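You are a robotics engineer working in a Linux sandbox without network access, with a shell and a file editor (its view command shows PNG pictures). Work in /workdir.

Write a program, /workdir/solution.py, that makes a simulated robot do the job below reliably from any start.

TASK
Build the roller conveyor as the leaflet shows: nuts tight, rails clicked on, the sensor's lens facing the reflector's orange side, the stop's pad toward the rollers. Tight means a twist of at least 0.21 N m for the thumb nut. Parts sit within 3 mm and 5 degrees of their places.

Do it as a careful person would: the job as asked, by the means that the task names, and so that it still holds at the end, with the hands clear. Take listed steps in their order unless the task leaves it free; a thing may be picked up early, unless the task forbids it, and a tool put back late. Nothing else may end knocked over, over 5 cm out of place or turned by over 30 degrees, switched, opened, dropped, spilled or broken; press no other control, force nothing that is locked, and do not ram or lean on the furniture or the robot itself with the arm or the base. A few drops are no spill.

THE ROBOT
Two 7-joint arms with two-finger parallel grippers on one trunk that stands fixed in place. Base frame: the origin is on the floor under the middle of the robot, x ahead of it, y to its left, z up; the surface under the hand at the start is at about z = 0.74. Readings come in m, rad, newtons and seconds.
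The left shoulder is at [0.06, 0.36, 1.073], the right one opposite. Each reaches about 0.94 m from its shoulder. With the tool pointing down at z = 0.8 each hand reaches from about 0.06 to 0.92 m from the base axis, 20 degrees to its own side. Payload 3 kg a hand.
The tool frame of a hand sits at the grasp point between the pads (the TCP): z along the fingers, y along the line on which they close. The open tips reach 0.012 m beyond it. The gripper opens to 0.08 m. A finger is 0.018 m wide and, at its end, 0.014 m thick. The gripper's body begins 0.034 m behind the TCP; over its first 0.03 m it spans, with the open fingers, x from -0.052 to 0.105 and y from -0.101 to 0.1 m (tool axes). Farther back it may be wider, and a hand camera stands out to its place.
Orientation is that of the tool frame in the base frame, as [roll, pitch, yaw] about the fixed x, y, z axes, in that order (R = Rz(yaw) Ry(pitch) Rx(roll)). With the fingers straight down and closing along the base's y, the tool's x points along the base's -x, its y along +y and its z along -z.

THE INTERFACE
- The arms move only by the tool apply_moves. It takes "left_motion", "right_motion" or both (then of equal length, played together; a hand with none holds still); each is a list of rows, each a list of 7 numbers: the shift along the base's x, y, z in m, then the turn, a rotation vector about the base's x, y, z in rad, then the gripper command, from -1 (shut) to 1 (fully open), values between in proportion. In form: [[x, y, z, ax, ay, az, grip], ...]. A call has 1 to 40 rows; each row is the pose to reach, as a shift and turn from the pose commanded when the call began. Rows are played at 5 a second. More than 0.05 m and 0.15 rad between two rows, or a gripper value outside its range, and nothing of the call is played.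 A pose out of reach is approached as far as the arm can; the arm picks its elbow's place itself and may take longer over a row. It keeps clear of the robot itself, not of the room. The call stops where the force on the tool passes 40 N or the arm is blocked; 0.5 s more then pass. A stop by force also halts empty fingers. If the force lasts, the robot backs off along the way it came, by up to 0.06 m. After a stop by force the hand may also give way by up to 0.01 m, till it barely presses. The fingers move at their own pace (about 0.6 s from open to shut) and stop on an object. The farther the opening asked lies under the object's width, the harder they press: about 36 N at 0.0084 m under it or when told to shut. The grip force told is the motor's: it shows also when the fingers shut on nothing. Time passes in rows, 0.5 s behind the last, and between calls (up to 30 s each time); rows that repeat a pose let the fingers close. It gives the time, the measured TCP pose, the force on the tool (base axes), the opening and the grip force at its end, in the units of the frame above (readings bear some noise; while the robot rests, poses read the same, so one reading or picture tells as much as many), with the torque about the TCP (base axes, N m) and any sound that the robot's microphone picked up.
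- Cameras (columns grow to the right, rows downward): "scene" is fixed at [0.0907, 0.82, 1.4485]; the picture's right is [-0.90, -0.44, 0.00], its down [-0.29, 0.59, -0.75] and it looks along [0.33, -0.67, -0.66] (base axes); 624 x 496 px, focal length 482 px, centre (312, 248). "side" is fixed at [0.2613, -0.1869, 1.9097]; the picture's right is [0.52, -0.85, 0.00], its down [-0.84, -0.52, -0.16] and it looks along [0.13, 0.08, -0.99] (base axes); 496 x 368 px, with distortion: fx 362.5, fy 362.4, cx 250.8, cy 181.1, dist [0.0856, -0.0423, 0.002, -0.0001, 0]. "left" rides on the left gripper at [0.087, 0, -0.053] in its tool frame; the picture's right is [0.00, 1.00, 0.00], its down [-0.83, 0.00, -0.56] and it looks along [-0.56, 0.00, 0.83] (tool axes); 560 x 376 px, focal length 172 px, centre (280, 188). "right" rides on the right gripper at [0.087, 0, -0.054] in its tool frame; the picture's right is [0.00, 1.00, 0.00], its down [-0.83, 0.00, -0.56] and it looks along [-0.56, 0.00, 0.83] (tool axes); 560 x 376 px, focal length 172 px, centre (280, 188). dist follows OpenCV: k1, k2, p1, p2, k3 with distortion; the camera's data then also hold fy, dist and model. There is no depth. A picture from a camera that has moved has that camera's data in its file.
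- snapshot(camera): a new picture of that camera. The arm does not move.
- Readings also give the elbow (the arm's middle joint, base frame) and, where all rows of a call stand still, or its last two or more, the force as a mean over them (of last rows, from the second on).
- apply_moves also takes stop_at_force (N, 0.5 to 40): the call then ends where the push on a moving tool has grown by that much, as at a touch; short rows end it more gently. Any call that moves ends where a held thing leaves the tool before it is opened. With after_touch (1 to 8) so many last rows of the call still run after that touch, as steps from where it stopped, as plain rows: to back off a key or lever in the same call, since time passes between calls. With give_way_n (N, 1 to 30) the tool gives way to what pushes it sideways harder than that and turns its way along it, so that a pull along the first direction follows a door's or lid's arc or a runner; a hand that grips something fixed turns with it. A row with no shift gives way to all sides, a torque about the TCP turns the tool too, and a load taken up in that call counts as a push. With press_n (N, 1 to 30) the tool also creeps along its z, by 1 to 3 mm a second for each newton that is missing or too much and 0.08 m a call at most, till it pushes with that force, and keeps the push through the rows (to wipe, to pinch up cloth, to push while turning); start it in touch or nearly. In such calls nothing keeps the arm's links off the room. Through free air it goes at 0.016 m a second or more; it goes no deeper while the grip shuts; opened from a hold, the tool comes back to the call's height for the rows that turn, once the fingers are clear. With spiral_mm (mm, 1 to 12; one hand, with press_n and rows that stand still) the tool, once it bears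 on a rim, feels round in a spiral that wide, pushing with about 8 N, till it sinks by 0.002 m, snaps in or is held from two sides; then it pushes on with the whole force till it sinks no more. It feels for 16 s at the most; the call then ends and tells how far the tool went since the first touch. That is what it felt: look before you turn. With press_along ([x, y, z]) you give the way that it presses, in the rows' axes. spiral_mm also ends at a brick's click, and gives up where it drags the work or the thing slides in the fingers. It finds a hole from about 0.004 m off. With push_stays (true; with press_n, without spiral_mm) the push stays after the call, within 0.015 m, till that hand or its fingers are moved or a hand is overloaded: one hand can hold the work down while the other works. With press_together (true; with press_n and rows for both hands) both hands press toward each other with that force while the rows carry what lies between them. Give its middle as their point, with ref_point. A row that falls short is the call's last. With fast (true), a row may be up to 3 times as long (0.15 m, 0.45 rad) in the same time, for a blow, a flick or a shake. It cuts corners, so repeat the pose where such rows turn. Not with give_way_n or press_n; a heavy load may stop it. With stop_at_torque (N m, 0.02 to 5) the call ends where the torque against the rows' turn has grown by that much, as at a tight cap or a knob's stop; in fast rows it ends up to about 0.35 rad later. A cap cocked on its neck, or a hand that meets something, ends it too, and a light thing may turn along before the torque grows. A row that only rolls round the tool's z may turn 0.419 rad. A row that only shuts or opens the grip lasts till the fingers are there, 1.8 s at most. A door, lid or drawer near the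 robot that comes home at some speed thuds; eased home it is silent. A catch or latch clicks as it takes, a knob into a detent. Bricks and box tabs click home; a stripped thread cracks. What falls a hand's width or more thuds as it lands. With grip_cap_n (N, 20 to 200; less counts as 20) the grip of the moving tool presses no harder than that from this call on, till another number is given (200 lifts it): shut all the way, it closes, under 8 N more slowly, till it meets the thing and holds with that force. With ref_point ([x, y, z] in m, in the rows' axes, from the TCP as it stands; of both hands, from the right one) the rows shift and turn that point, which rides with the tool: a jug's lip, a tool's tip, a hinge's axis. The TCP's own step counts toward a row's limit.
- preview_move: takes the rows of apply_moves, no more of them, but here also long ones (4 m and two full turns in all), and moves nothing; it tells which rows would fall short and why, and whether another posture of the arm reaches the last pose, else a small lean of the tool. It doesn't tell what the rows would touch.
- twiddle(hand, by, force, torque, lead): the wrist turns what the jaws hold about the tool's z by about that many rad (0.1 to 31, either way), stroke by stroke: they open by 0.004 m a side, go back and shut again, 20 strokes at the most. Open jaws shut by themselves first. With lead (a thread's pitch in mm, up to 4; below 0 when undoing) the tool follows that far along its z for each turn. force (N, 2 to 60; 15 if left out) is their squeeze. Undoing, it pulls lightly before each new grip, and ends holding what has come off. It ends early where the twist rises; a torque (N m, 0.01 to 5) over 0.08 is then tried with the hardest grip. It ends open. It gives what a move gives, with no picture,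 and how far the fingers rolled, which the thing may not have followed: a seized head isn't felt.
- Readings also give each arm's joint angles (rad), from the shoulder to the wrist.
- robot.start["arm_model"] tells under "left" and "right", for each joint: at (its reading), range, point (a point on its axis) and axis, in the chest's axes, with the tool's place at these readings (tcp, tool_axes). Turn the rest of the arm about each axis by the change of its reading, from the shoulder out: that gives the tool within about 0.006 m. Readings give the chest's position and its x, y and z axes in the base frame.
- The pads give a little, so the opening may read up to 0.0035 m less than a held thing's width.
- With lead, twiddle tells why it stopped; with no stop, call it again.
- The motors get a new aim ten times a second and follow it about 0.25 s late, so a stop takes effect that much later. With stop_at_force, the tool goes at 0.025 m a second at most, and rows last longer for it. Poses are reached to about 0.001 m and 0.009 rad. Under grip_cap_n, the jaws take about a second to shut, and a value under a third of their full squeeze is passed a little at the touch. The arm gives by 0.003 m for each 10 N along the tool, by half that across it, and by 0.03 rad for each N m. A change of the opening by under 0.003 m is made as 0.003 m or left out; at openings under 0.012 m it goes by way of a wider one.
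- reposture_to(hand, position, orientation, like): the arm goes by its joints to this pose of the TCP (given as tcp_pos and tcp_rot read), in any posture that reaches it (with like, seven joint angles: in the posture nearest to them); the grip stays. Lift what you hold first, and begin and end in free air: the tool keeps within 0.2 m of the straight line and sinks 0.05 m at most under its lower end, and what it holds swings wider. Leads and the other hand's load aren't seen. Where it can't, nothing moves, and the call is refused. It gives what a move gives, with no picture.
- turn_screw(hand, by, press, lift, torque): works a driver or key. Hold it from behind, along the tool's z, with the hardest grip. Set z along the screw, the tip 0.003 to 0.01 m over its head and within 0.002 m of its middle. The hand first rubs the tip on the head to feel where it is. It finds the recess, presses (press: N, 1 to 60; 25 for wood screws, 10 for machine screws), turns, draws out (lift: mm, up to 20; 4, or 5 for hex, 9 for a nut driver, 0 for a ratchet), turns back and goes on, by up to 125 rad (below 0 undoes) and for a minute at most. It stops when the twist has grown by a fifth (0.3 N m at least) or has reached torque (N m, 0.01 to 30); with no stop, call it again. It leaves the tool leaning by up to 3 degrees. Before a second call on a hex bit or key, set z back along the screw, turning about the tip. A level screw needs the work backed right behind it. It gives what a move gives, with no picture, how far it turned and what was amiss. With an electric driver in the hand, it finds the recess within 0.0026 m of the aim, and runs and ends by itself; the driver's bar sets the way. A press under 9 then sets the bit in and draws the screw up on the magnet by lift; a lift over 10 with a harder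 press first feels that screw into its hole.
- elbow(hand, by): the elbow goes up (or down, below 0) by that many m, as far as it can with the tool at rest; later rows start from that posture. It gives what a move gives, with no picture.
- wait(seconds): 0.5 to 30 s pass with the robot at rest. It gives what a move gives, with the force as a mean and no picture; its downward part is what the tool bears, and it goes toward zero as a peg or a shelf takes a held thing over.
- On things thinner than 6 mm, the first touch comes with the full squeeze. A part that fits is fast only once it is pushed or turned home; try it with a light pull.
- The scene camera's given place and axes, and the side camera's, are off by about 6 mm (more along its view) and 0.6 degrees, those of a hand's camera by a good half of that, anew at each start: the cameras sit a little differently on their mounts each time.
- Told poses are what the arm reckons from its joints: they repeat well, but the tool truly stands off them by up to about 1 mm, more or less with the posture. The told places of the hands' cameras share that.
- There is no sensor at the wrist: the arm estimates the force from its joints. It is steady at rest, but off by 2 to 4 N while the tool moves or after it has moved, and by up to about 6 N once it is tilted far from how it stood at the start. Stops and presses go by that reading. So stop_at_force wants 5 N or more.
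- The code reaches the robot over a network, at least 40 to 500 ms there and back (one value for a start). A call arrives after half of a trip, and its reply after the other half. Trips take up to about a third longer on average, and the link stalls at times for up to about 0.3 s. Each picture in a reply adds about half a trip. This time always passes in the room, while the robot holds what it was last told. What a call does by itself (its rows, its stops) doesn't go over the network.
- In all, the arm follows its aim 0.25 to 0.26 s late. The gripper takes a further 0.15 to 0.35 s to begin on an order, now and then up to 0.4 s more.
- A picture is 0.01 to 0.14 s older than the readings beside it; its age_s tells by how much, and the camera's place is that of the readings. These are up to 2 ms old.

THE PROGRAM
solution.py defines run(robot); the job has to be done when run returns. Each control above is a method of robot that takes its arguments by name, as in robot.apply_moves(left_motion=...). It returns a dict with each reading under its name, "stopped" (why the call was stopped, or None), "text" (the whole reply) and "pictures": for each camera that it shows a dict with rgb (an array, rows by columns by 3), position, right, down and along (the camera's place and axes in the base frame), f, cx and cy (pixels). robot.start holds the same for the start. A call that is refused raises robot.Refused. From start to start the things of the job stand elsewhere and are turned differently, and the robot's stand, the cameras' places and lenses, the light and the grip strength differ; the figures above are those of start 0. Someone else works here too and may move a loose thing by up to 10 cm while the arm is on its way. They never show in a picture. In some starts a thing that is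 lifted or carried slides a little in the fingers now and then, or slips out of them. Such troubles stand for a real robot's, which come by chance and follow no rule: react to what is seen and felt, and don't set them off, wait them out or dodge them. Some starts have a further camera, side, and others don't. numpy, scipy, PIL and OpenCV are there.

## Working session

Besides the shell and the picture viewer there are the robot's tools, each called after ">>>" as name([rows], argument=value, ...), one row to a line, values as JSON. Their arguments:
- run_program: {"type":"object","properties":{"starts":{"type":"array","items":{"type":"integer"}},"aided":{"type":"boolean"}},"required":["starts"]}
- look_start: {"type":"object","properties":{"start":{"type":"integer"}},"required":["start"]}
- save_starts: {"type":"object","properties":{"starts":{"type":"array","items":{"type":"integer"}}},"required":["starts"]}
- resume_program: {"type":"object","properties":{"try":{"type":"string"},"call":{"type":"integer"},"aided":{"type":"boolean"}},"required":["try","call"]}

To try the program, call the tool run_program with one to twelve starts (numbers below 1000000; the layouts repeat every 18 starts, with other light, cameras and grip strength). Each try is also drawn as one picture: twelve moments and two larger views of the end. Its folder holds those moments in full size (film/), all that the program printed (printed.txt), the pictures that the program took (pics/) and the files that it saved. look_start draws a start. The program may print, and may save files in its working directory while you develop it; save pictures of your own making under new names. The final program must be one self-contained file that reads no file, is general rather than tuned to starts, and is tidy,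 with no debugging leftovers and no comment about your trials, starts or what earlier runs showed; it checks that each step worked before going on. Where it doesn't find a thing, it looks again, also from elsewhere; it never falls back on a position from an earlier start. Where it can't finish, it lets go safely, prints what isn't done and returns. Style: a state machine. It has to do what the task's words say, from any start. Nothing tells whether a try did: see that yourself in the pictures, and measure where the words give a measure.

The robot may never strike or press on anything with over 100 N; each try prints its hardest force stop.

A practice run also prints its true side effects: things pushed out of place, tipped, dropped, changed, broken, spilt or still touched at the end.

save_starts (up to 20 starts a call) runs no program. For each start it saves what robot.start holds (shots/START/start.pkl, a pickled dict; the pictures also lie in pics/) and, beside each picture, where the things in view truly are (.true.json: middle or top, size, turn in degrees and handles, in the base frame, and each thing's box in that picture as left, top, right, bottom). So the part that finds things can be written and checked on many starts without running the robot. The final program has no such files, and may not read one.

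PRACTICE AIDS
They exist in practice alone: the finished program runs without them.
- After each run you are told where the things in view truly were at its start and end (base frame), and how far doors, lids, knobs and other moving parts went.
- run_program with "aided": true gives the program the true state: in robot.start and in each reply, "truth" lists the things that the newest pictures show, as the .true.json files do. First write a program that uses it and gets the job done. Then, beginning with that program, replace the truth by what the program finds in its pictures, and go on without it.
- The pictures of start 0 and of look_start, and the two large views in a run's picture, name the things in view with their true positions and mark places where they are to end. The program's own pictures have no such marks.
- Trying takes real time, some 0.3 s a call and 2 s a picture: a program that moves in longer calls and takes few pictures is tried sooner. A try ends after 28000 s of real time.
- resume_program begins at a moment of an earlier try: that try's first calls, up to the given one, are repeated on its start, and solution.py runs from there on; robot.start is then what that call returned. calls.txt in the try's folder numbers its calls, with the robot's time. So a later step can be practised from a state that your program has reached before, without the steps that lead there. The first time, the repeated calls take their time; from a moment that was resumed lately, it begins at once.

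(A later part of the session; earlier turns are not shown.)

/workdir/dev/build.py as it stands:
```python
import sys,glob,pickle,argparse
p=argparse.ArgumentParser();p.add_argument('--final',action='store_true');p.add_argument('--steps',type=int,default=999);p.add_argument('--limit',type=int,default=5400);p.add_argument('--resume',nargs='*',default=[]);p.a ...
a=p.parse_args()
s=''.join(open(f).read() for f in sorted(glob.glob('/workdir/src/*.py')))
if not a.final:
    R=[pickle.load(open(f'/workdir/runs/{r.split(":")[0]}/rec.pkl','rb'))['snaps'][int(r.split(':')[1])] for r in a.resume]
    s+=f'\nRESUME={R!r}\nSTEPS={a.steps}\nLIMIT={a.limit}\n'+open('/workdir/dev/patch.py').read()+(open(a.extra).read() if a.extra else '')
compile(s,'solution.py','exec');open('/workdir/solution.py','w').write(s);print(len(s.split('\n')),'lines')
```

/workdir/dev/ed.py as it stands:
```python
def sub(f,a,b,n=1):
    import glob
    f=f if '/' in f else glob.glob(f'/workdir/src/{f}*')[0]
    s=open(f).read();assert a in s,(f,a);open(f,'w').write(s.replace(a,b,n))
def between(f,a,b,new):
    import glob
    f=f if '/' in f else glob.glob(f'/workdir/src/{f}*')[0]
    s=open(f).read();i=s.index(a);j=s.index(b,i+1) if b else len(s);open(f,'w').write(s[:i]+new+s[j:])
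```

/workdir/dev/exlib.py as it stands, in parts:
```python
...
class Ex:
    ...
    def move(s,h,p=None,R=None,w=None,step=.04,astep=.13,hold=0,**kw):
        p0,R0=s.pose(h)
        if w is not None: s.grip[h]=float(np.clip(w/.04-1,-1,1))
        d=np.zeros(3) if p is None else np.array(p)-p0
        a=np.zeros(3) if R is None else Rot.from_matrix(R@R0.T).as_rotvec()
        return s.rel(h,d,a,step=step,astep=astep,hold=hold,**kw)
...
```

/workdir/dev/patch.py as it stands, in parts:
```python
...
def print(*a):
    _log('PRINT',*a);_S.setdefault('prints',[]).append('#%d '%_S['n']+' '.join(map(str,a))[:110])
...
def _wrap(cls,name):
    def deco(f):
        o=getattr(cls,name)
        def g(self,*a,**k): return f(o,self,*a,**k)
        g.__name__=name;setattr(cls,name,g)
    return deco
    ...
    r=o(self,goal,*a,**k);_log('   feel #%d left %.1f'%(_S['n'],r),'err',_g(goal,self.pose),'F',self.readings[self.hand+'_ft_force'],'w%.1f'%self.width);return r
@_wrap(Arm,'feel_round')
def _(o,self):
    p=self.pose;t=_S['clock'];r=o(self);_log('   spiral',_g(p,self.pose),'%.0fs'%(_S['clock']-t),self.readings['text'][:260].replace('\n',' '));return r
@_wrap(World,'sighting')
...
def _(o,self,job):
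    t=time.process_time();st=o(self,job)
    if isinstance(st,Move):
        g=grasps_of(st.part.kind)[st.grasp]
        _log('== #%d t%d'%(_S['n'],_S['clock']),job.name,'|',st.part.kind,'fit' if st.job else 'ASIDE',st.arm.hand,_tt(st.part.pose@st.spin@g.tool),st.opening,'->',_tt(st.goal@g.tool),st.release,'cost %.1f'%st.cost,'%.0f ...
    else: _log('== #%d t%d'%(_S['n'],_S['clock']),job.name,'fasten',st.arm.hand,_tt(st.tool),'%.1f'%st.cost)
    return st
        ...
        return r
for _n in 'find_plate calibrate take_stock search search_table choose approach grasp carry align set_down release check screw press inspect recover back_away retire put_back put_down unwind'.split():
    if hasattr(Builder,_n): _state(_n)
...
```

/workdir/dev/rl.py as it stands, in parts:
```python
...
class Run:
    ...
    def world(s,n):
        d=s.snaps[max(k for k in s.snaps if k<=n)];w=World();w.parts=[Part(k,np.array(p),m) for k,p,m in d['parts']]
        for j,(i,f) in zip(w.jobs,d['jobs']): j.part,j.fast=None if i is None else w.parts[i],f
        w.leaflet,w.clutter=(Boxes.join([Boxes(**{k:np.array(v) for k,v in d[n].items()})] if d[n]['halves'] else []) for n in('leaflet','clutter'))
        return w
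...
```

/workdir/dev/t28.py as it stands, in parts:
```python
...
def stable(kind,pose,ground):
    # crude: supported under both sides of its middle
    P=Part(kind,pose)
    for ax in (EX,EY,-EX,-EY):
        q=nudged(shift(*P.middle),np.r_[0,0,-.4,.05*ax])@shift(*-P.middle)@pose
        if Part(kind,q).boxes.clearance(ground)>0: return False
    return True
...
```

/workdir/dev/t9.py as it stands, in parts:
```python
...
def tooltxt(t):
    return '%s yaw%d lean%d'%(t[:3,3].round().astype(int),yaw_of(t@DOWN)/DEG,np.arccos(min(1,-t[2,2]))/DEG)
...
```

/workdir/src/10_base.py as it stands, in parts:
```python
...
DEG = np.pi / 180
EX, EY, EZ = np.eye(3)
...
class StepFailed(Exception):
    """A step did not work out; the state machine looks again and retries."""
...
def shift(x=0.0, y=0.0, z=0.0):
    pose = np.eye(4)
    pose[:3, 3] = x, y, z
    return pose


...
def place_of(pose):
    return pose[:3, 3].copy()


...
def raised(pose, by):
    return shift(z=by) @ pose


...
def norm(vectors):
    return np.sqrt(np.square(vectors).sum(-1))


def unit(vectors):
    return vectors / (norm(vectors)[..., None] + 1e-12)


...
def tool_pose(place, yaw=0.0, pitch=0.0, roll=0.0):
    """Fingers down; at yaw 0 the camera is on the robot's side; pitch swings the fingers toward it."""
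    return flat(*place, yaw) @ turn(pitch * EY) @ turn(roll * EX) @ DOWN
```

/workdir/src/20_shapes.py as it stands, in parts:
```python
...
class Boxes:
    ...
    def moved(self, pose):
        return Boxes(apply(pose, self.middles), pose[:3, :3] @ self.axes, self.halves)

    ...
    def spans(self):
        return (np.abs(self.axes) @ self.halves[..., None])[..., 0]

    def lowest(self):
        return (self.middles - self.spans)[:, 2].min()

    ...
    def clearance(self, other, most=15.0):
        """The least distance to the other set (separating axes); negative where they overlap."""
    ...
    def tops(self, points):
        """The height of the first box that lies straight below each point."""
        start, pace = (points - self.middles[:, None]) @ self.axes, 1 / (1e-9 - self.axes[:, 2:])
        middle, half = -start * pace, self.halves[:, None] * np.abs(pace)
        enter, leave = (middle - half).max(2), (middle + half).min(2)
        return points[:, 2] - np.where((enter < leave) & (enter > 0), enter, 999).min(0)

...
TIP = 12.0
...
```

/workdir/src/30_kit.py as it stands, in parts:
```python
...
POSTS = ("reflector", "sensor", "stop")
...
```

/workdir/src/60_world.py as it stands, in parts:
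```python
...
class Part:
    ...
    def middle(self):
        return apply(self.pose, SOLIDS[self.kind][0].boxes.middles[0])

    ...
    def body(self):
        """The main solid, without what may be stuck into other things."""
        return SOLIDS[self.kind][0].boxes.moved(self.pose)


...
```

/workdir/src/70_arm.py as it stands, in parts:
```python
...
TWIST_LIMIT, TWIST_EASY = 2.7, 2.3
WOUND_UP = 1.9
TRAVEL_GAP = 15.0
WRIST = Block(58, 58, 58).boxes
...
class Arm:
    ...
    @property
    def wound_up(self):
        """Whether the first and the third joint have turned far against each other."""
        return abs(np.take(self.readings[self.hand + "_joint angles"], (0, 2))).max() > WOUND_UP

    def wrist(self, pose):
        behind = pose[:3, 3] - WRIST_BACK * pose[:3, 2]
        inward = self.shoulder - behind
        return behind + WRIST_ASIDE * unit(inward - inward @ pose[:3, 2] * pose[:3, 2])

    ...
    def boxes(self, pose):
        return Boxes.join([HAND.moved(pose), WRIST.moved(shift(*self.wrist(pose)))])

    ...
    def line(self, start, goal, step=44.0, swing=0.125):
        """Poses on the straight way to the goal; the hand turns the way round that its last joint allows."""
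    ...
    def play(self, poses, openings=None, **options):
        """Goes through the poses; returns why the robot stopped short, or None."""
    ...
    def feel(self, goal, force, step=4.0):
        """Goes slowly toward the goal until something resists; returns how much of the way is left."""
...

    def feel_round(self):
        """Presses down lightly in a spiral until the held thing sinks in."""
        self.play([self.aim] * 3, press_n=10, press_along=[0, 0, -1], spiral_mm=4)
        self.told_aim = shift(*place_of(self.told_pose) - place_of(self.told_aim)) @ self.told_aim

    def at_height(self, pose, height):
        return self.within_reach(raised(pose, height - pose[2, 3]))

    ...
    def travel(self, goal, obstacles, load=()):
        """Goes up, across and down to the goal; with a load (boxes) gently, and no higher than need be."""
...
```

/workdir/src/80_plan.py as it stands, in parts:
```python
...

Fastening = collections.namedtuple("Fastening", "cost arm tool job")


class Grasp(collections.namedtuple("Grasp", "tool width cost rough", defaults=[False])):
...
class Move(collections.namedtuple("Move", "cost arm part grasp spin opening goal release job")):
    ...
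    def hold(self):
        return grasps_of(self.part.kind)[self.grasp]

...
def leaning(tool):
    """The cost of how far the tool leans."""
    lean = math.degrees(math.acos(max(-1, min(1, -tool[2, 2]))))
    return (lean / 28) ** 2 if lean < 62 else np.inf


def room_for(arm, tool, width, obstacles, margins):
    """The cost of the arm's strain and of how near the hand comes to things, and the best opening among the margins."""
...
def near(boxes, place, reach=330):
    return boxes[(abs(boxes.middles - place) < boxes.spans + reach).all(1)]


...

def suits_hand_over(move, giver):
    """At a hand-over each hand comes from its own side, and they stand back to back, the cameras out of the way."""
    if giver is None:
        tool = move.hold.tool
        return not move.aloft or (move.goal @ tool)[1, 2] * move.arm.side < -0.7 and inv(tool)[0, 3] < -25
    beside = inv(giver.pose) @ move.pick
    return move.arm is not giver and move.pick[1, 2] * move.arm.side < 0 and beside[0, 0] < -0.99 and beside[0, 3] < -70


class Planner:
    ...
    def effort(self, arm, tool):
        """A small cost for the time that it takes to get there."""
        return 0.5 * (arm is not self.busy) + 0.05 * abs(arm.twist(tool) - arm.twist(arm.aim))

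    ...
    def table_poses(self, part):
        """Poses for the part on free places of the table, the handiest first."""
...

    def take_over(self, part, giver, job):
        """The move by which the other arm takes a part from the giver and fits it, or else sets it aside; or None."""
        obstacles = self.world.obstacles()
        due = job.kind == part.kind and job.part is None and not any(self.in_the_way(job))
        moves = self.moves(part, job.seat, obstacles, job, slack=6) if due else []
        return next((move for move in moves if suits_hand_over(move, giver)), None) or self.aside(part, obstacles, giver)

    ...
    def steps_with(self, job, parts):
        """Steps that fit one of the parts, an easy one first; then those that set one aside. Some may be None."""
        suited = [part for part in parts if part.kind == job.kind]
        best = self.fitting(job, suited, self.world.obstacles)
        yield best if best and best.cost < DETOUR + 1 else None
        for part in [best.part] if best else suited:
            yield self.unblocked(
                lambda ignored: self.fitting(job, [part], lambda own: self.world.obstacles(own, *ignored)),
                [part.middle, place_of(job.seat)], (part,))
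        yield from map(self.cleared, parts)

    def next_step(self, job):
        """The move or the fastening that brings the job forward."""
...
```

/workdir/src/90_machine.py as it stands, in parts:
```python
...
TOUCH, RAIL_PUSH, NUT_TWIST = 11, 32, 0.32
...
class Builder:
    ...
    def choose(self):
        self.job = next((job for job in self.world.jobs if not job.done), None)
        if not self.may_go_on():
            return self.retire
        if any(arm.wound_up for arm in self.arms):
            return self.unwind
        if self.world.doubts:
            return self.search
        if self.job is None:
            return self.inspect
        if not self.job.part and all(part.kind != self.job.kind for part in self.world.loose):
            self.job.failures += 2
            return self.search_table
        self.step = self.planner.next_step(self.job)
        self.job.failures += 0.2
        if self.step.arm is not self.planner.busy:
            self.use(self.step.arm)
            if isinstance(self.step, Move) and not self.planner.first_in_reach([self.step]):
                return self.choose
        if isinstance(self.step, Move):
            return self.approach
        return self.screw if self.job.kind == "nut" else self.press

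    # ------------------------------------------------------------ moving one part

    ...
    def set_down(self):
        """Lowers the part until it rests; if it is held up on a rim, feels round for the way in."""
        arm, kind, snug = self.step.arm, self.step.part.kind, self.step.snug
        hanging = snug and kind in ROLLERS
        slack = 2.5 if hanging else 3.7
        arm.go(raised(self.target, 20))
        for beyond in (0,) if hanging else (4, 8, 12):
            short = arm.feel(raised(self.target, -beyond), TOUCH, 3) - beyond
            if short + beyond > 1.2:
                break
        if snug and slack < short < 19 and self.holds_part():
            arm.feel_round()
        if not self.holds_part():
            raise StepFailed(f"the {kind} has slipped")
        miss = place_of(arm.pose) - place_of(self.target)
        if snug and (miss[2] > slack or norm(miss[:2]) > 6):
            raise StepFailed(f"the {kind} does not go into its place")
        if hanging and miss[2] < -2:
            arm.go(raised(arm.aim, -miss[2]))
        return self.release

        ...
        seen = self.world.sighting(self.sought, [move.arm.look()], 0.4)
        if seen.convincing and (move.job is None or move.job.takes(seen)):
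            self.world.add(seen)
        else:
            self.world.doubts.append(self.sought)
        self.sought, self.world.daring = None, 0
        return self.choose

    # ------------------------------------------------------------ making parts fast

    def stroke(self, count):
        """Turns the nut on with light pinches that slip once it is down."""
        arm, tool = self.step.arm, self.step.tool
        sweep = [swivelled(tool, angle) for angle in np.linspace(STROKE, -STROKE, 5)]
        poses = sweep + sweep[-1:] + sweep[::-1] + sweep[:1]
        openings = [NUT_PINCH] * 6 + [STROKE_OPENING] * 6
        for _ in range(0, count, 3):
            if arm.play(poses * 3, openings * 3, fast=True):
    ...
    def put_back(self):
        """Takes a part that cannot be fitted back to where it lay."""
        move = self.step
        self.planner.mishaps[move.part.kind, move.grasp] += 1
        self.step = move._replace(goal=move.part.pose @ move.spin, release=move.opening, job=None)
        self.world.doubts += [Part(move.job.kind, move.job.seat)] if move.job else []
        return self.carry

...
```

```bash
cd /workdir/dev && cat > /tmp/e.py <<'E'
from ed import *
sub('70','WOUND_UP = 1.9\n','SHOULDER_TURN, ELBOW_SWING = 1.9, 140.0\n')
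between('70','    def wound_up(self):','    def wrist(self','''    def wound_up(self):
        """Whether the shoulder has turned so far, or the elbow hangs so far aside, that a joint may reach its end."""
        elbow = 1000 * np.array(self.readings[self.hand + "_elbow"]) - self.told_shoulder
        aside = elbow @ unit(np.cross(self.wrist(self.pose) - self.shoulder, EZ))
        return abs(aside) > ELBOW_SWING or abs(self.readings[self.hand + "_joint angles"][0]) > SHOULDER_TURN

''')
between('70','    def feel_round(self):','    def at_height','''    def bear_down(self, poses, **options):
        """Goes through the poses while it presses down lightly."""
        self.play(poses, press_n=10, press_along=[0, 0, -1], **options)
        self.told_aim = shift(*place_of(self.told_pose) - place_of(self.told_aim)) @ self.told_aim

''')
sub('90','arm.feel_round()','arm.bear_down([arm.aim] * 3, spiral_mm=4)')
sub('/workdir/dev/patch.py',"""@_wrap(Arm,'feel_round')
def _(o,self):
    p=self.pose;t=_S['clock'];r=o(self);""","""@_wrap(Arm,'bear_down')
def _(o,self,*a,**k):
    p=self.pose;t=_S['clock'];r=o(self,*a,**k);""")
sub('/workdir/dev/patch.py',"job.name,'fasten',","job.name,type(st).__name__,getattr(st,'way',''),")
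sub('/workdir/dev/patch.py',"put_down unwind'","put_down unwind drag'")
sub('80','''"cost arm tool job")
''','''"cost arm tool job")
Drag = collections.namedtuple("Drag", "cost arm tool part way")
''')
sub('80','''    def take_over(self''','''    def refuge(self, move):
        """The move with its goal changed to a free place, or else to where the part lay."""
        obstacles = self.world.obstacles()
        for pose in self.table_poses(move.part):
            tool = pose @ move.spin @ move.hold.tool
            tight, release = room_for(move.arm, tool, move.hold.width, obstacles, {12: 0})
            if tight + leaning(tool) < 6:
                return move._replace(goal=pose @ move.spin, release=release, job=None)
        return move._replace(goal=move.part.pose @ move.spin, release=move.opening, job=None)

    def drag(self, part):
        """How shut fingertips on its top can draw a lying part into the open; or None."""
        if part.kind in POSTS and not part.tumbled:
            return None
        obstacles, drags = near(self.world.obstacles(part), part.middle), []
        top = np.r_[part.middle[:2], part.boxes.tops(part.middle[None] + 100 * EZ)]
        for worth, way in ways_out(part, obstacles):
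            for arm, yaw, pitch, ahead in itertools.product(self.arms, range(0, 360, 45), (0, -20, 20), (0, 6)):
                tool = tool_pose(top + ahead * unit(way) + abs(pitch) / 7 * EZ, yaw * DEG, pitch * DEG) @ shift(z=-TIP)
                cost = leaning(tool) + ahead / 6 - worth / 5 + self.effort(arm, tool) + self.mishaps[tuple(np.sign(way))]
                for share in (0, 1, 0.5):
                    if cost < min([drag.cost for drag in drags], default=np.inf):
                        cost += room_for(arm, shift(*share * way) @ tool, 0, obstacles, {0: 0})[0] / 2
                drags += [Drag(cost, arm, tool, part, way)] * bool(np.isfinite(cost))
        return min(drags, key=lambda drag: drag.cost, default=None)

    def take_over(self''')
sub('80','''def suits_hand_over(''','''def ways_out(part, obstacles):
    """Level shifts by which the part slides away from what stands round it, each with its worth."""
    walls = obstacles[obstacles.middles[:, 2] + obstacles.spans[:, 2] > part.boxes.lowest() + 4]
    least, present = min(0, part.boxes.clearance(walls)) - 2, part.body.clearance(walls, 30)
    for angle in np.arange(0, 360, 15) * DEG:
        ways = [(length * np.array([np.cos(angle), np.sin(angle), 0])).round() for length in range(12, 200, 12)]
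        free = itertools.takewhile(lambda way: part.boxes.moved(shift(*way)).clearance(walls) > least, ways)
        gains = [(part.body.moved(shift(*way)).clearance(walls, 30) - present, way) for way in free]
        if found := [(gain - norm(way) / 20, way) for gain, way in gains if gain > 6]:
            yield max(found, key=lambda pair: pair[0])


def suits_hand_over(''')
sub('80','''        yield from map(self.cleared, parts)
''','''        yield from map(self.cleared, parts)
        yield from map(self.drag, parts if self.world.daring else ())
''')
sub('90','''            return self.approach
        return''','''            return self.approach
        if isinstance(self.step, Drag):
            return self.drag
        return''')
sub('90','''    # ------------------------------------------------------------ making parts fast
''','''    def drag(self):
        """Draws a part that cannot be grasped into the open; where it has got to is seen afterwards."""
        _, arm, tool, part, way = self.step
        self.planner.mishaps[tuple(np.sign(way))] += 1
        arm.opening = 0
        arm.travel(raised(tool, 25), self.world.obstacles())
        self.sought = part
        if not 0.5 < arm.feel(raised(tool, -10), TOUCH, 3) < 14:
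            raise StepFailed(f"the fingertips did not come down on the {part.kind}")
        arm.bear_down(arm.line(arm.aim, shift(*way) @ arm.aim, 6))
        part.pose = shift(*way) @ part.pose
        return self.back_away

    # ------------------------------------------------------------ making parts fast
''')
sub('90','''"""Takes a part that cannot be fitted back to where it lay."""''','''"""Takes a part that cannot be fitted back to the table."""''')
sub('90','move._replace(goal=move.part.pose @ move.spin, release=move.opening, job=None)','self.planner.refuge(move)')
E
PYTHONPATH=. python3 /tmp/e.py && cat t38.py t28.py gym.py
```

```text
from t9 import *
from rl import Run
r=Run(sys.argv[1]);w=r.world(int(sys.argv[2]));arms=mkarms(r.start%18);P=Planner(w,arms)
for it in range(4):
    t=time.time()
    try: st=P.next_step(next(j for j in w.jobs if not j.done))
    except StepFailed as e: print(e,'%.0fs'%(time.time()-t));continue
    print(st.part.kind,'fit' if st.job else 'ASIDE',st.arm.hand,tooltxt(st.pick),st.opening,st.hold.rough,'->',tooltxt(st.goal@st.hold.tool),'cost %.1f'%st.cost,'%.0fs'%(time.time()-t));break
# Monte Carlo on the planner: one random drop of a given kind in a half-built world.  usage: t28.py kind seed0 seed1 [-v]
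from t9 import *
def stable(kind,pose,ground):
    # crude: supported under both sides of its middle
    P=Part(kind,pose)
    for ax in (EX,EY,-EX,-EY):
        q=nudged(shift(*P.middle),np.r_[0,0,-.4,.05*ax])@shift(*-P.middle)@pose
        if Part(kind,q).boxes.clearance(ground)>0: return False
    return True
def drop(kind,w,a,b,rng,inside):
    ground=Boxes.join([w.known(),TABLE_SLAB])
    for _ in range(3000):
        xy=a+(b-a)*rng.uniform(.0,1)+rng.normal(0,25,3)
        if '@' in K: xy=np.r_[rng.choice([-1,1])*rng.uniform(55,150),rng.uniform(-190,190),0]
        if inside: xy=np.r_[rng.uniform(-40,40),rng.uniform(-140,140),0]
        att={'rail':TUMBLES['rail'][1:],'nut':[turn(t*DEG*EY) for t in(0,180,53,90)],'frame':[np.eye(4)]+[turn(-np.pi/2*EX)]*3}.get(kind,POST_ATTITUDES[2:] if kind in POSTS else [np.eye(4)])
        pose=flat(*xy[:2],0,rng.uniform(0,6.3))@att[rng.integers(len(att))]
        pose=raised(pose,(4 if inside else 70)-Part(kind,pose).boxes.lowest())
        if Part(kind,pose).boxes.clearance(ground)<0: continue
        while (c:=Part(kind,pose).boxes.clearance(ground))>.15: pose=raised(pose,-c)
        if stable(kind,pose,ground): return Part(kind,pose)
V='-v' in sys.argv;K=sys.argv[1]
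for seed in range(int(sys.argv[2]),int(sys.argv[3])):
    rng=np.random.default_rng(seed);s=seed%18;w=loadworld(s);w.doubts=[];arms=mkarms(s);P=Planner(w,arms);t0=time.time()
    J=[j for j in w.jobs if K.rstrip('!@') in j.kind or 'post' in K and j.kind in POSTS];job=J[rng.integers(len(J))]
    for j in w.jobs[:w.jobs.index(job)]:
        p=min((p for p in w.loose if p.kind==j.kind),key=lambda p:norm(p.middle));w.forget(p);w.add(Part(j.kind,j.seat));j.fast=True
    for p in w.loose:
        if p.boxes.clearance(CONVEYOR)<4: w.forget(p);w.add(Part(p.kind,P.table_poses(p)[0]))
    p=next(p for p in w.loose if p.kind==job.kind);w.forget(p);d=drop(job.kind,w,p.middle,place_of(job.seat),rng,'!' in K);w.add(d)
    out=[job.name,np.int32(d.middle),'h%d t%d:'%(heading_of(d.pose)/DEG,tilt_of(d.pose)/DEG)];fails=0
    for it in range(16):
        job2=next((j for j in w.jobs if not j.done),None)
        if job2 is None or w.jobs.index(job2)>w.jobs.index(job) and d not in w.parts: break
        if job2.part: job2.fast=True;continue
        try: st=P.next_step(job2)
        except StepFailed as e:
            out.append('F');fails+=1
            if fails>3: out.append('DEAD');break
            continue
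        while st:
            P.busy=st.arm;w.daring=0
            if V: print(job2.name,'|',st.part.kind,'fit' if st.job else 'ASIDE',st.arm.hand,tooltxt(st.pick),st.opening,'->',tooltxt(st.goal@st.hold.tool),'cost %.1f'%st.cost)
            out.append('%s%s%s%.0f'%(st.arm.hand[0].upper(),'' if st.job else '^' if st.aloft else '*',st.part.kind[:3],st.cost))
            w.forget(st.part);P.vacated[st.part.kind]+=[st.part.middle]*(st.job is None);a=st.arm;a.told_aim=a.bench@raised(st.goal@st.hold.tool,30)
            if not st.aloft: w.add(Part(st.part.kind,st.job.seat if st.job else st.goal));break
            a.readings[a.hand+'_tcp_pos']=place_of(a.told_aim)/1000;a.readings[a.hand+'_tcp_rot']=Rotation.from_matrix(a.told_aim[:3,:3]).as_euler('xyz')
            st=P.take_over(Part(st.part.kind,raised(st.goal,30)),a,job2)
            if not st: out.append('NOTAKE')
    else: out.append('LOOP')
    print(seed,'%.0fs'%(time.time()-t0),*out,flush=True)

# ---- gym: drops parts on purpose to exercise the recovery
_G={'dropped':collections.Counter(),'now':False,'rng':np.random.default_rng()}
_PL=[(500,-30),(600,-30),(600,20),(700,70),(650,-30),(650,70),(550,120),(500,120),(600,170),(600,120),(550,170),(700,-30),(600,70),(500,20),(650,-30),(650,120),(550,120),(500,70)]
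@_wrap(Builder,'take_stock')
def _(o,self):
    r=o(self);s=int(np.argmin(norm(np.array(_PL)-self.arms[0].bench[:2,3])))
    kinds,_G['drop']=GYM.get(s,GYM[None])
    self.world.jobs=[j for j in self.world.jobs if j.kind in kinds];_log('GYM',s,kinds)
    return r
@_wrap(Builder,'screw')
def _(o,self): self.job.fast=True;return self.choose
@_wrap(Builder,'carry')
def _(o,self):
    j=self.step.job
    if j and j.kind in _G['drop'] and _G['dropped'][j]<1:
        _G['dropped'][j]+=1;self.use(self.step.arm);_G['now']=True
    return o(self)
@_wrap(Arm,'follow')
def _(o,self,poses):
    if not _G['now']: return o(self,poses)
    _G['now']=False;k=int(_G['rng'].integers(len(poses)//3,len(poses)-2))
    self.play(poses[:k+3],[0]*k+[min(80,self.width+22)]*3);self.opening=0;self.grip(0)
    raise StepFailed('GYM drop')
```

```bash
cd /workdir/dev && cat > /tmp/e.py <<'E'
from ed import *
sub('/workdir/dev/t38.py',"    print(st.part.kind,","    if isinstance(st,Drag): print('DRAG',st.arm.hand,tooltxt(st.tool),st.way,st.cost,'%.0fs'%(time.time()-t));break\n    print(st.part.kind,")
sub('/workdir/dev/t28.py',"        while st:\n","        if isinstance(st,Drag): out.append('DRAG%s'%np.int32(st.way[:2]));st.part.pose=shift(*st.way)@st.part.pose;continue\n        while st:\n")
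sub('/workdir/dev/t28.py',"        if inside:","        if '%' in K: xy=np.r_[rng.uniform(-230,200),rng.uniform(-360,250),0]\n        if inside:")
sub('/workdir/dev/t28.py',"        if stable(kind,pose,ground)","        if '%' in K and Part(kind,pose).body.clearance(ground[ground.middles[:,2]+ground.spans[:,2]>Part(kind,pose).boxes.lowest()+8])>4: continue\n        if stable(kind,pose,ground)")
sub('/workdir/dev/t28.py',"rstrip('!@')","rstrip('!@%')")
E
PYTHONPATH=. python3 /tmp/e.py; python3 t38.py 024_24 472; python3 t38.py 022_28 413; (timeout 500 python3 t28.py post% 0 25 > /tmp/a.txt &  timeout 500 python3 t28.py rail% 0 20 > /tmp/b.txt; wait); cat /tmp/a.txt /tmp/b.txt
```

```text
no way found for the reflector 1s
DRAG right [  53 -215   20] yaw135 lean0 [120.   0.   0.] -3.9017731095646226 2s
no way found for the stop 1s
stop ASIDE left [-130   -7   11] yaw-92 lean19 15 True -> [-107  320    3] yaw0 lean0 cost 5.0 3s
0 1s stop [ -58 -263   19] h26 t90: Rsto8
1 5s sensor [  25 -183   11] h-94 t90: F R*sen4 R*sen7 Rsen1
2 0s stop [  27 -311   19] h143 t90: Rsto8
3 1s stop [ -29 -178   26] h123 t90: L*sto9 Rsto1
4 2s stop [ 145 -109   -4] h0 t90: F R*sto7 L*sto8 Rsto1
5 4s stop [-107   38   16] h-138 t90: F L*sto4 L*sto6 Lsto0
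6 2s sensor [-196 -151    5] h-28 t90: R*sen7 Lsen1
7 2s stop [-178 -298    1] h-22 t90: F R*sto4 R*sto7 Rsto0
8 0s stop [-169  -42   19] h146 t90: Lsto11
9 1s sensor [-112 -218    6] h-128 t90: L*sen5 Lsen6
10 0s stop [20  6 71] h-97 t90: Lsto8
11 2s reflector [ 67 191  16] h57 t90: L*ref3 L*ref6 Lref1
12 3s sensor [ -65 -134   21] h99 t90: F DRAG[-34 -34] R*sen2 Rsen7
13 0s stop [ 65 -91  70] h90 t90: Rsto8
14 2s reflector [137  90  -6] h-133 t90: F L*ref5 L*ref7 Lref1
15 0s stop [ 71 214  13] h43 t90: L*sto9 Lsto0
16 7s sensor [  20 -212    5] h11 t90: F R*sen6 R*sen5 Lsen1
17 1s stop [130  22  13] h-111 t90: L*sto2 Lsto7
18 2s stop [ 143 -168   -4] h-156 t90: F R*sto4 R*sto8 Rsto0
19 4s sensor [ -21 -120   56] h6 t90: F L*sen3 L*sen7 Rsen2
20 4s stop [101  31  16] h-134 t90: F L*sto3 L*sto6 Lsto1
21 0s reflector [-157 -142   10] h-56 t90: Lref8
22 1s stop [-148 -130   19] h-77 t90: R*sto8 Rsto1
23 1s reflector [-21 -61  70] h55 t90: R*ref8 Lref1
24 2s sensor [-129 -171    0] h36 t90: L*sen10 Lsen1
0 9s near rail [-191  196   -6] h-80 t90: R^rai6 Lrai5
1 6s far rail [135   9  17] h-69 t90: Rrai1 F R*rai11
2 5s near rail [  42 -318    0] h-178 t90: R^rai7 Lrai3
3 19s near rail [161 -55  73] h-139 t179: R^rai7 L*rai5 L^rai5 Rrai5
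4 7s near rail [156 223  -6] h-95 t90: L^rai6 Rrai4
5 5s near rail [  66 -315    0] h-5 t90: R^rai6 Lrai4
6 7s far rail [125 118  58] h17 t90: L^rai4 Rrai5
7 16s near rail [-66 237  -3] h-147 t180: L^rai4 R*rai6 R^rai5 Lrai5
8 8s near rail [-117  210   -6] h28 t90: L^rai7 Rrai4
9 14s far rail [130 -50  61] h-134 t180: L^rai4 R*rai6 Rrai0
10 10s near rail [-196   73    0] h-90 t90: L^rai5 Rrai5
11 4s far rail [ 108 -184   18] h41 t90: Rrai1 R^rai6 Lrai3
12 7s near rail [106   9  70] h165 t90: L^rai4 Rrai5
13 4s near rail [ 126 -331    0] h-129 t90: R^rai5 Lrai4
14 14s far rail [ 148 -125   30] h-57 t180: Rrai1 R^rai4 L*rai6
15 4s near rail [109 174   6] h133 t90: L^rai6 Rrai3
16 21s near rail [ 125 -141   73] h172 t180: L^rai4 R*rai6 R^rai5 Lrai5
17 14s near rail [-181 -318   18] h-107 t90: R*ref1 L^rai8 Rrai3
18 12s near rail [  47 -262    0] h-1 t90: R*ref1 R^rai6 Lrai3
19 15s near rail [-40 -67  58] h127 t90: R^rai5 Lrai4
```

```bash
cd /workdir/dev && python3 build.py --resume 024_start24:472
```

```text
2456 lines
```

>>> resume_program(try="024_start24", call=472, aided=true)

```text
start 24: the program ran to its end; ended at 1949 s after 261 calls; force stops 0; side effects: none; picture: runs/025_start24/film.png
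truly, at the start (base frame, m): side frame middle [0.48, 0.401, 0.766], turned 180.0 degrees; side frame middle [0.479, 0.528, 0.766], turned 13.0 degrees; steel roller middle [0.359, 0.212, 0.75], turned 0.0 degrees; steel roller middle [0.409, -0.071, 0.75], turned -130.0 degrees; steel roller middle [0.565, 0.206, 0.763], turned 169.0 degrees; steel roller middle [0.724, -0.047, 0.75], turned 44.0 degrees; rubber roller middle [0.485, -0.043, 0.763], turned 3.0 degrees; steel roller middle [0.536, 0.089, 0.763], turned 62.0 degrees; rubber roller middle [0.541, -0.186, 0.756], turned -66.0 degrees; steel roller middle [0.65, -0.168, 0.76], turned 0.0 degrees; light sensor middle [0.336, -0.228, 0.782], turned 160.0 degrees; reflector middle [0.605, -0.088, 0.782], turned 149.0 degrees; end stop middle [0.402, -0.169, 0.781], turned 27.0 degrees; thumb nut middle [0.317, 0.029, 0.749], turned -3.0 degrees; guide rail middle [0.476, -0.283, 0.749], turned 0.0 degrees; thumb nut middle [0.419, 0.017, 0.749], turned 24.0 degrees
truly, at the end (base frame, m): side frame middle [0.623, 0.12, 0.779], turned 90.0 degrees; side frame middle [0.478, 0.12, 0.779], turned -90.0 degrees; steel roller middle [0.55, 0.242, 0.788], turned 90.0 degrees; steel roller middle [0.549, 0.137, 0.788], turned -90.0 degrees; steel roller middle [0.551, 0.208, 0.788], turned -90.0 degrees; steel roller middle [0.55, -0.003, 0.788], turned 90.0 degrees; rubber roller middle [0.549, 0.102, 0.788], turned -90.0 degrees; steel roller middle [0.55, 0.172, 0.788], turned -90.0 degrees; rubber roller middle [0.55, 0.033, 0.788], turned -90.0 degrees; steel roller middle [0.55, 0.067, 0.788], turned 90.0 degrees; light sensor middle [0.336, -0.228, 0.782], turned 160.0 degrees; reflector middle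 [0.588, -0.142, 0.753], turned 102.0 degrees; end stop middle [0.402, -0.169, 0.781], turned 27.0 degrees; thumb nut middle [0.461, 0.12, 0.765], turned -52.0 degrees; guide rail middle [0.595, 0.12, 0.807], turned -90.0 degrees; thumb nut middle [0.639, 0.12, 0.765], turned -10.0 degrees
calls 733 pics 121 sim 1949.1 real 1066 cpu 367 4 fails #733 Not done: reflector, sensor, stop
```

```bash
cd /workdir; grep -v "^\.\." runs/025_start24/log.txt | sed -E 's/ +/ /g' | cut -c1-260 | head -60
```

```text
PRINT choose: no way found for the reflector
 > recover #472
== #472 t0 reflector Drag [120. 0. 0.] right [ 52.9 -215.3 19.7] y135.0 t0.0 -4.4
 feel #474 left -0.3 err [ 0.3 0.1 -0.3 -0.2 0.2 -0.1] F [1.0, 0.2, 0.4] w0.0
PRINT drag: the fingertips did not come down on the reflector
 > recover #474
 feel #475 left 0.3 err [ 0.2 0.2 -0.3 -0.2 0.2 -0.1] F [-0.3, -0.2, -0.5] w0.0
 > search #475
 sight reflector [477, 479, 481] m0.05 [ 120.7 -234.3 -5. ] y170.4 t91.2 d [ 1.4 -12.2 -0.3 -20.6 -2.6 -5.1] terr[41.6 36.1 -6.2] yaw102.0 tilt90
 missing {'reflector': 1} 10s
 > search_table #481
 found reflector m0.19 [-178.9 -69.4 40.9] y165.7 t100.5 terr[-218.2 151.4 33. ] yaw102.0 tilt90
 missing {} 17s
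 sight sensor [497, 499, 501] m0.41 [-211.7 -348.2 -12.9] y-110.4 t0.4 d [-0.8 -1.6 1.5 0. -0. -1.1] terr[ 1.4 -2.3 -0.2] yaw160.0 tilt0
 sight stop [497, 499, 501] m0.44 [-144.4 -289.1 -6.1] y-152.3 t0.4 d [-0.9 0.1 -0.4 -0. 0. 1. ] terr[ 0.6 -1.6 0.6] yaw27.0 tilt0
 sight reflector [497, 499, 501] m0.01 [-182.4 -76. 47.4] y150.0 t102.8 d [-3.5 -6.6 6.5 2.9 13.4 1. ] terr[-223. 145.2 37.9] yaw102.0 tilt90
 found reflector m0.20 [-194.7 -120.5 28.8] y170.3 t96.0 terr[-231.7 183.2 24.1] yaw102.0 tilt90
 missing {} 16s
 sight reflector [505, 507, 509] m0.17 [-199.1 -117.1 32.6] y163.4 t99.1 d [-4.5 3.4 3.8 -3.3 -5.2 -0.9] terr[-235. 186.3 25.6] yaw102.0 tilt90
 found reflector m0.20 [-203.4 -316.7 12.9] y169.4 t90.5 terr[-241. -12.7 12.2] yaw102.0 tilt90
 missing {} 16s
 sight sensor [512, 514, 516] m0.40 [-211.9 -347.3 -11.9] y-109.9 t0.4 d [-1. -0.7 2.5 0. -0. -0.6] terr[ 1.3 -1.3 0.8] yaw160.0 tilt0
 sight stop [512, 514, 516] m0.43 [-144. -289.3 -6.4] y-152.5 t0.5 d [-0.4 -0.1 -0.8 0.1 -0. 0.8] terr[ 1.1 -1.8 0.2] yaw27.0 tilt0
 sight reflector [512, 514, 516] m0.12 [-202.1 -320.4 9.1] y165.3 t112.7 d [ 1.3 -3.8 -3.9 -22.1 1.7 -4.7] terr[-236.6 -19.9 -7.5] yaw102.0 tilt90
 missing {'reflector': 1} 14s
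 missing {'reflector': 1} 18s
 > search_table #531
 found reflector m0.20 [-240.8 -80. 16.7] y-93.5 t86.9 terr[-237. 178.9 18.7] yaw102.0 tilt90
 missing {} 9s
 sight stop [547, 549, 551] m0.64 [-145.8 -287.1 -6.3] y-152.7 t0.5 d [-2.3 2.1 -0.6 0. -0. 0.6] terr[-0.8 0.4 0.3] yaw27.0 tilt0
 sight reflector [547, 549, 551] m0.12 [-249. -78.3 9.2] y-77.6 t79.5 d [-8.2 1.7 -7.5 14.6 -8.4 2.4] terr[-245.8 181.1 16.6] yaw102.0 tilt90
 found reflector m0.19 [-113.9 -97.3 9. ] y-174.8 t97.3 terr[-193.6 164.4 3.3] yaw102.0 tilt90
 missing {} 15s
 sight stop [553, 555, 557] m0.64 [-145.8 -287.3 -6.3] y-152.5 t0.5 d [-2.3 2. -0.6 0. -0.1 0.8] terr[-0.8 0.2 0.4] yaw27.0 tilt0
 sight reflector [553, 555, 557] m0.12 [-113.4 -97.3 10.3] y173.6 t102.6 d [ 0.6 0. 1.3 15.3 -4.7 6.4] terr[-192.3 161.7 0.8] yaw102.0 tilt90
 found reflector m0.22 [-116.4 -45.7 22. ] y115.9 t99.5 terr[-195.8 216.2 14.7] yaw102.0 tilt90
 missing {} 15s
 sight reflector [559, 561, 563] m0.16 [-117.2 -44.7 25.1] y122.6 t101.2 d [-0.8 1. 3.1 -6. -1.7 -0.6] terr[-196.4 216.9 16.6] yaw102.0 tilt90
 found reflector m0.19 [ 1.2 -29.8 33.5] y-175.0 t84.7 terr[-78.2 226.6 37.1] yaw102.0 tilt90
 missing {} 14s
 sight reflector [565, 567, 569] m0.13 [ 1.3 -34.9 26.9] y-170.2 t77.8 d [ 0.1 -5.1 -6.6 -9.8 6. -3.1] terr[-77.7 224.8 35.5] yaw102.0 tilt90
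 missing {'reflector': 1} 14s
 found reflector m0.20 [280.6 58.9 39.9] y-178.8 t95.3 terr[200.8 323.1 35.8] yaw102.0 tilt90
 missing {} 23s
 sight reflector [587, 589, 591] m0.10 [279.6 65.3 39.6] y-179.2 t83.8 d [-1. 6.4 -0.3 1.2 11.4 0.2] terr[199.9 329.4 43.8] yaw102.0 tilt90
 found reflector m0.21 [295.7 169.8 56.3] y-161.6 t110.5 terr[218.4 431. 41.3] yaw102.0 tilt90
 missing {} 13s
 sight reflector [593, 595, 597] m0.20 [298.2 171.4 57.8] y-170.0 t119.4 d [ 2.5 1.6 1.5 8.1 -8.7 4. ] terr[223.6 432.4 36.9] yaw102.0 tilt90
 found reflector m0.20 [299.2 183.8 54.2] y179.4 t106.1 terr[220.9 445.9 42.2] yaw102.0 tilt90
 missing {} 13s
 sight reflector [599, 601, 603] m0.20 [300.3 184.2 52.6] y167.1 t105.3 d [ 1.1 0.4 -1.6 11.7 0.8 3.3] terr[221.8 446.4 41.2] yaw102.0 tilt90
 missing {'reflector': 1} 10s
== #603 t1621 reflector Drag [-36. 0. 0.] left [231.6 184.4 56.1] y0.0 t20.0 -4.7
 feel #605 left -0.2 err [ 0.2 0.2 -0.2 -0.1 -0. 0.2] F [0.1, -1.9, 0.6] w0.0
PRINT drag: the fingertips did not come down on the reflector
 > recover #605
 feel #606 left 0.5 err [ 0. -0.4 -0.5 -0.1 -0. 0.2] F [-0.8, -1.0, -0.3] w0.0
 > search #606
 sight reflector [608, 610, 612] m0.16 [300.2 184.3 54. ] y163.2 t109.1 d [-0.1 0.1 1.4 3.4 -3.8 0.7] terr[222.5 446.7 40. ] yaw102.0 tilt90
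 found reflector m0.20 [300.8 184.6 51.6] y168.1 t106.4 terr[222.5 446.2 39.5] yaw102.0 tilt90
```

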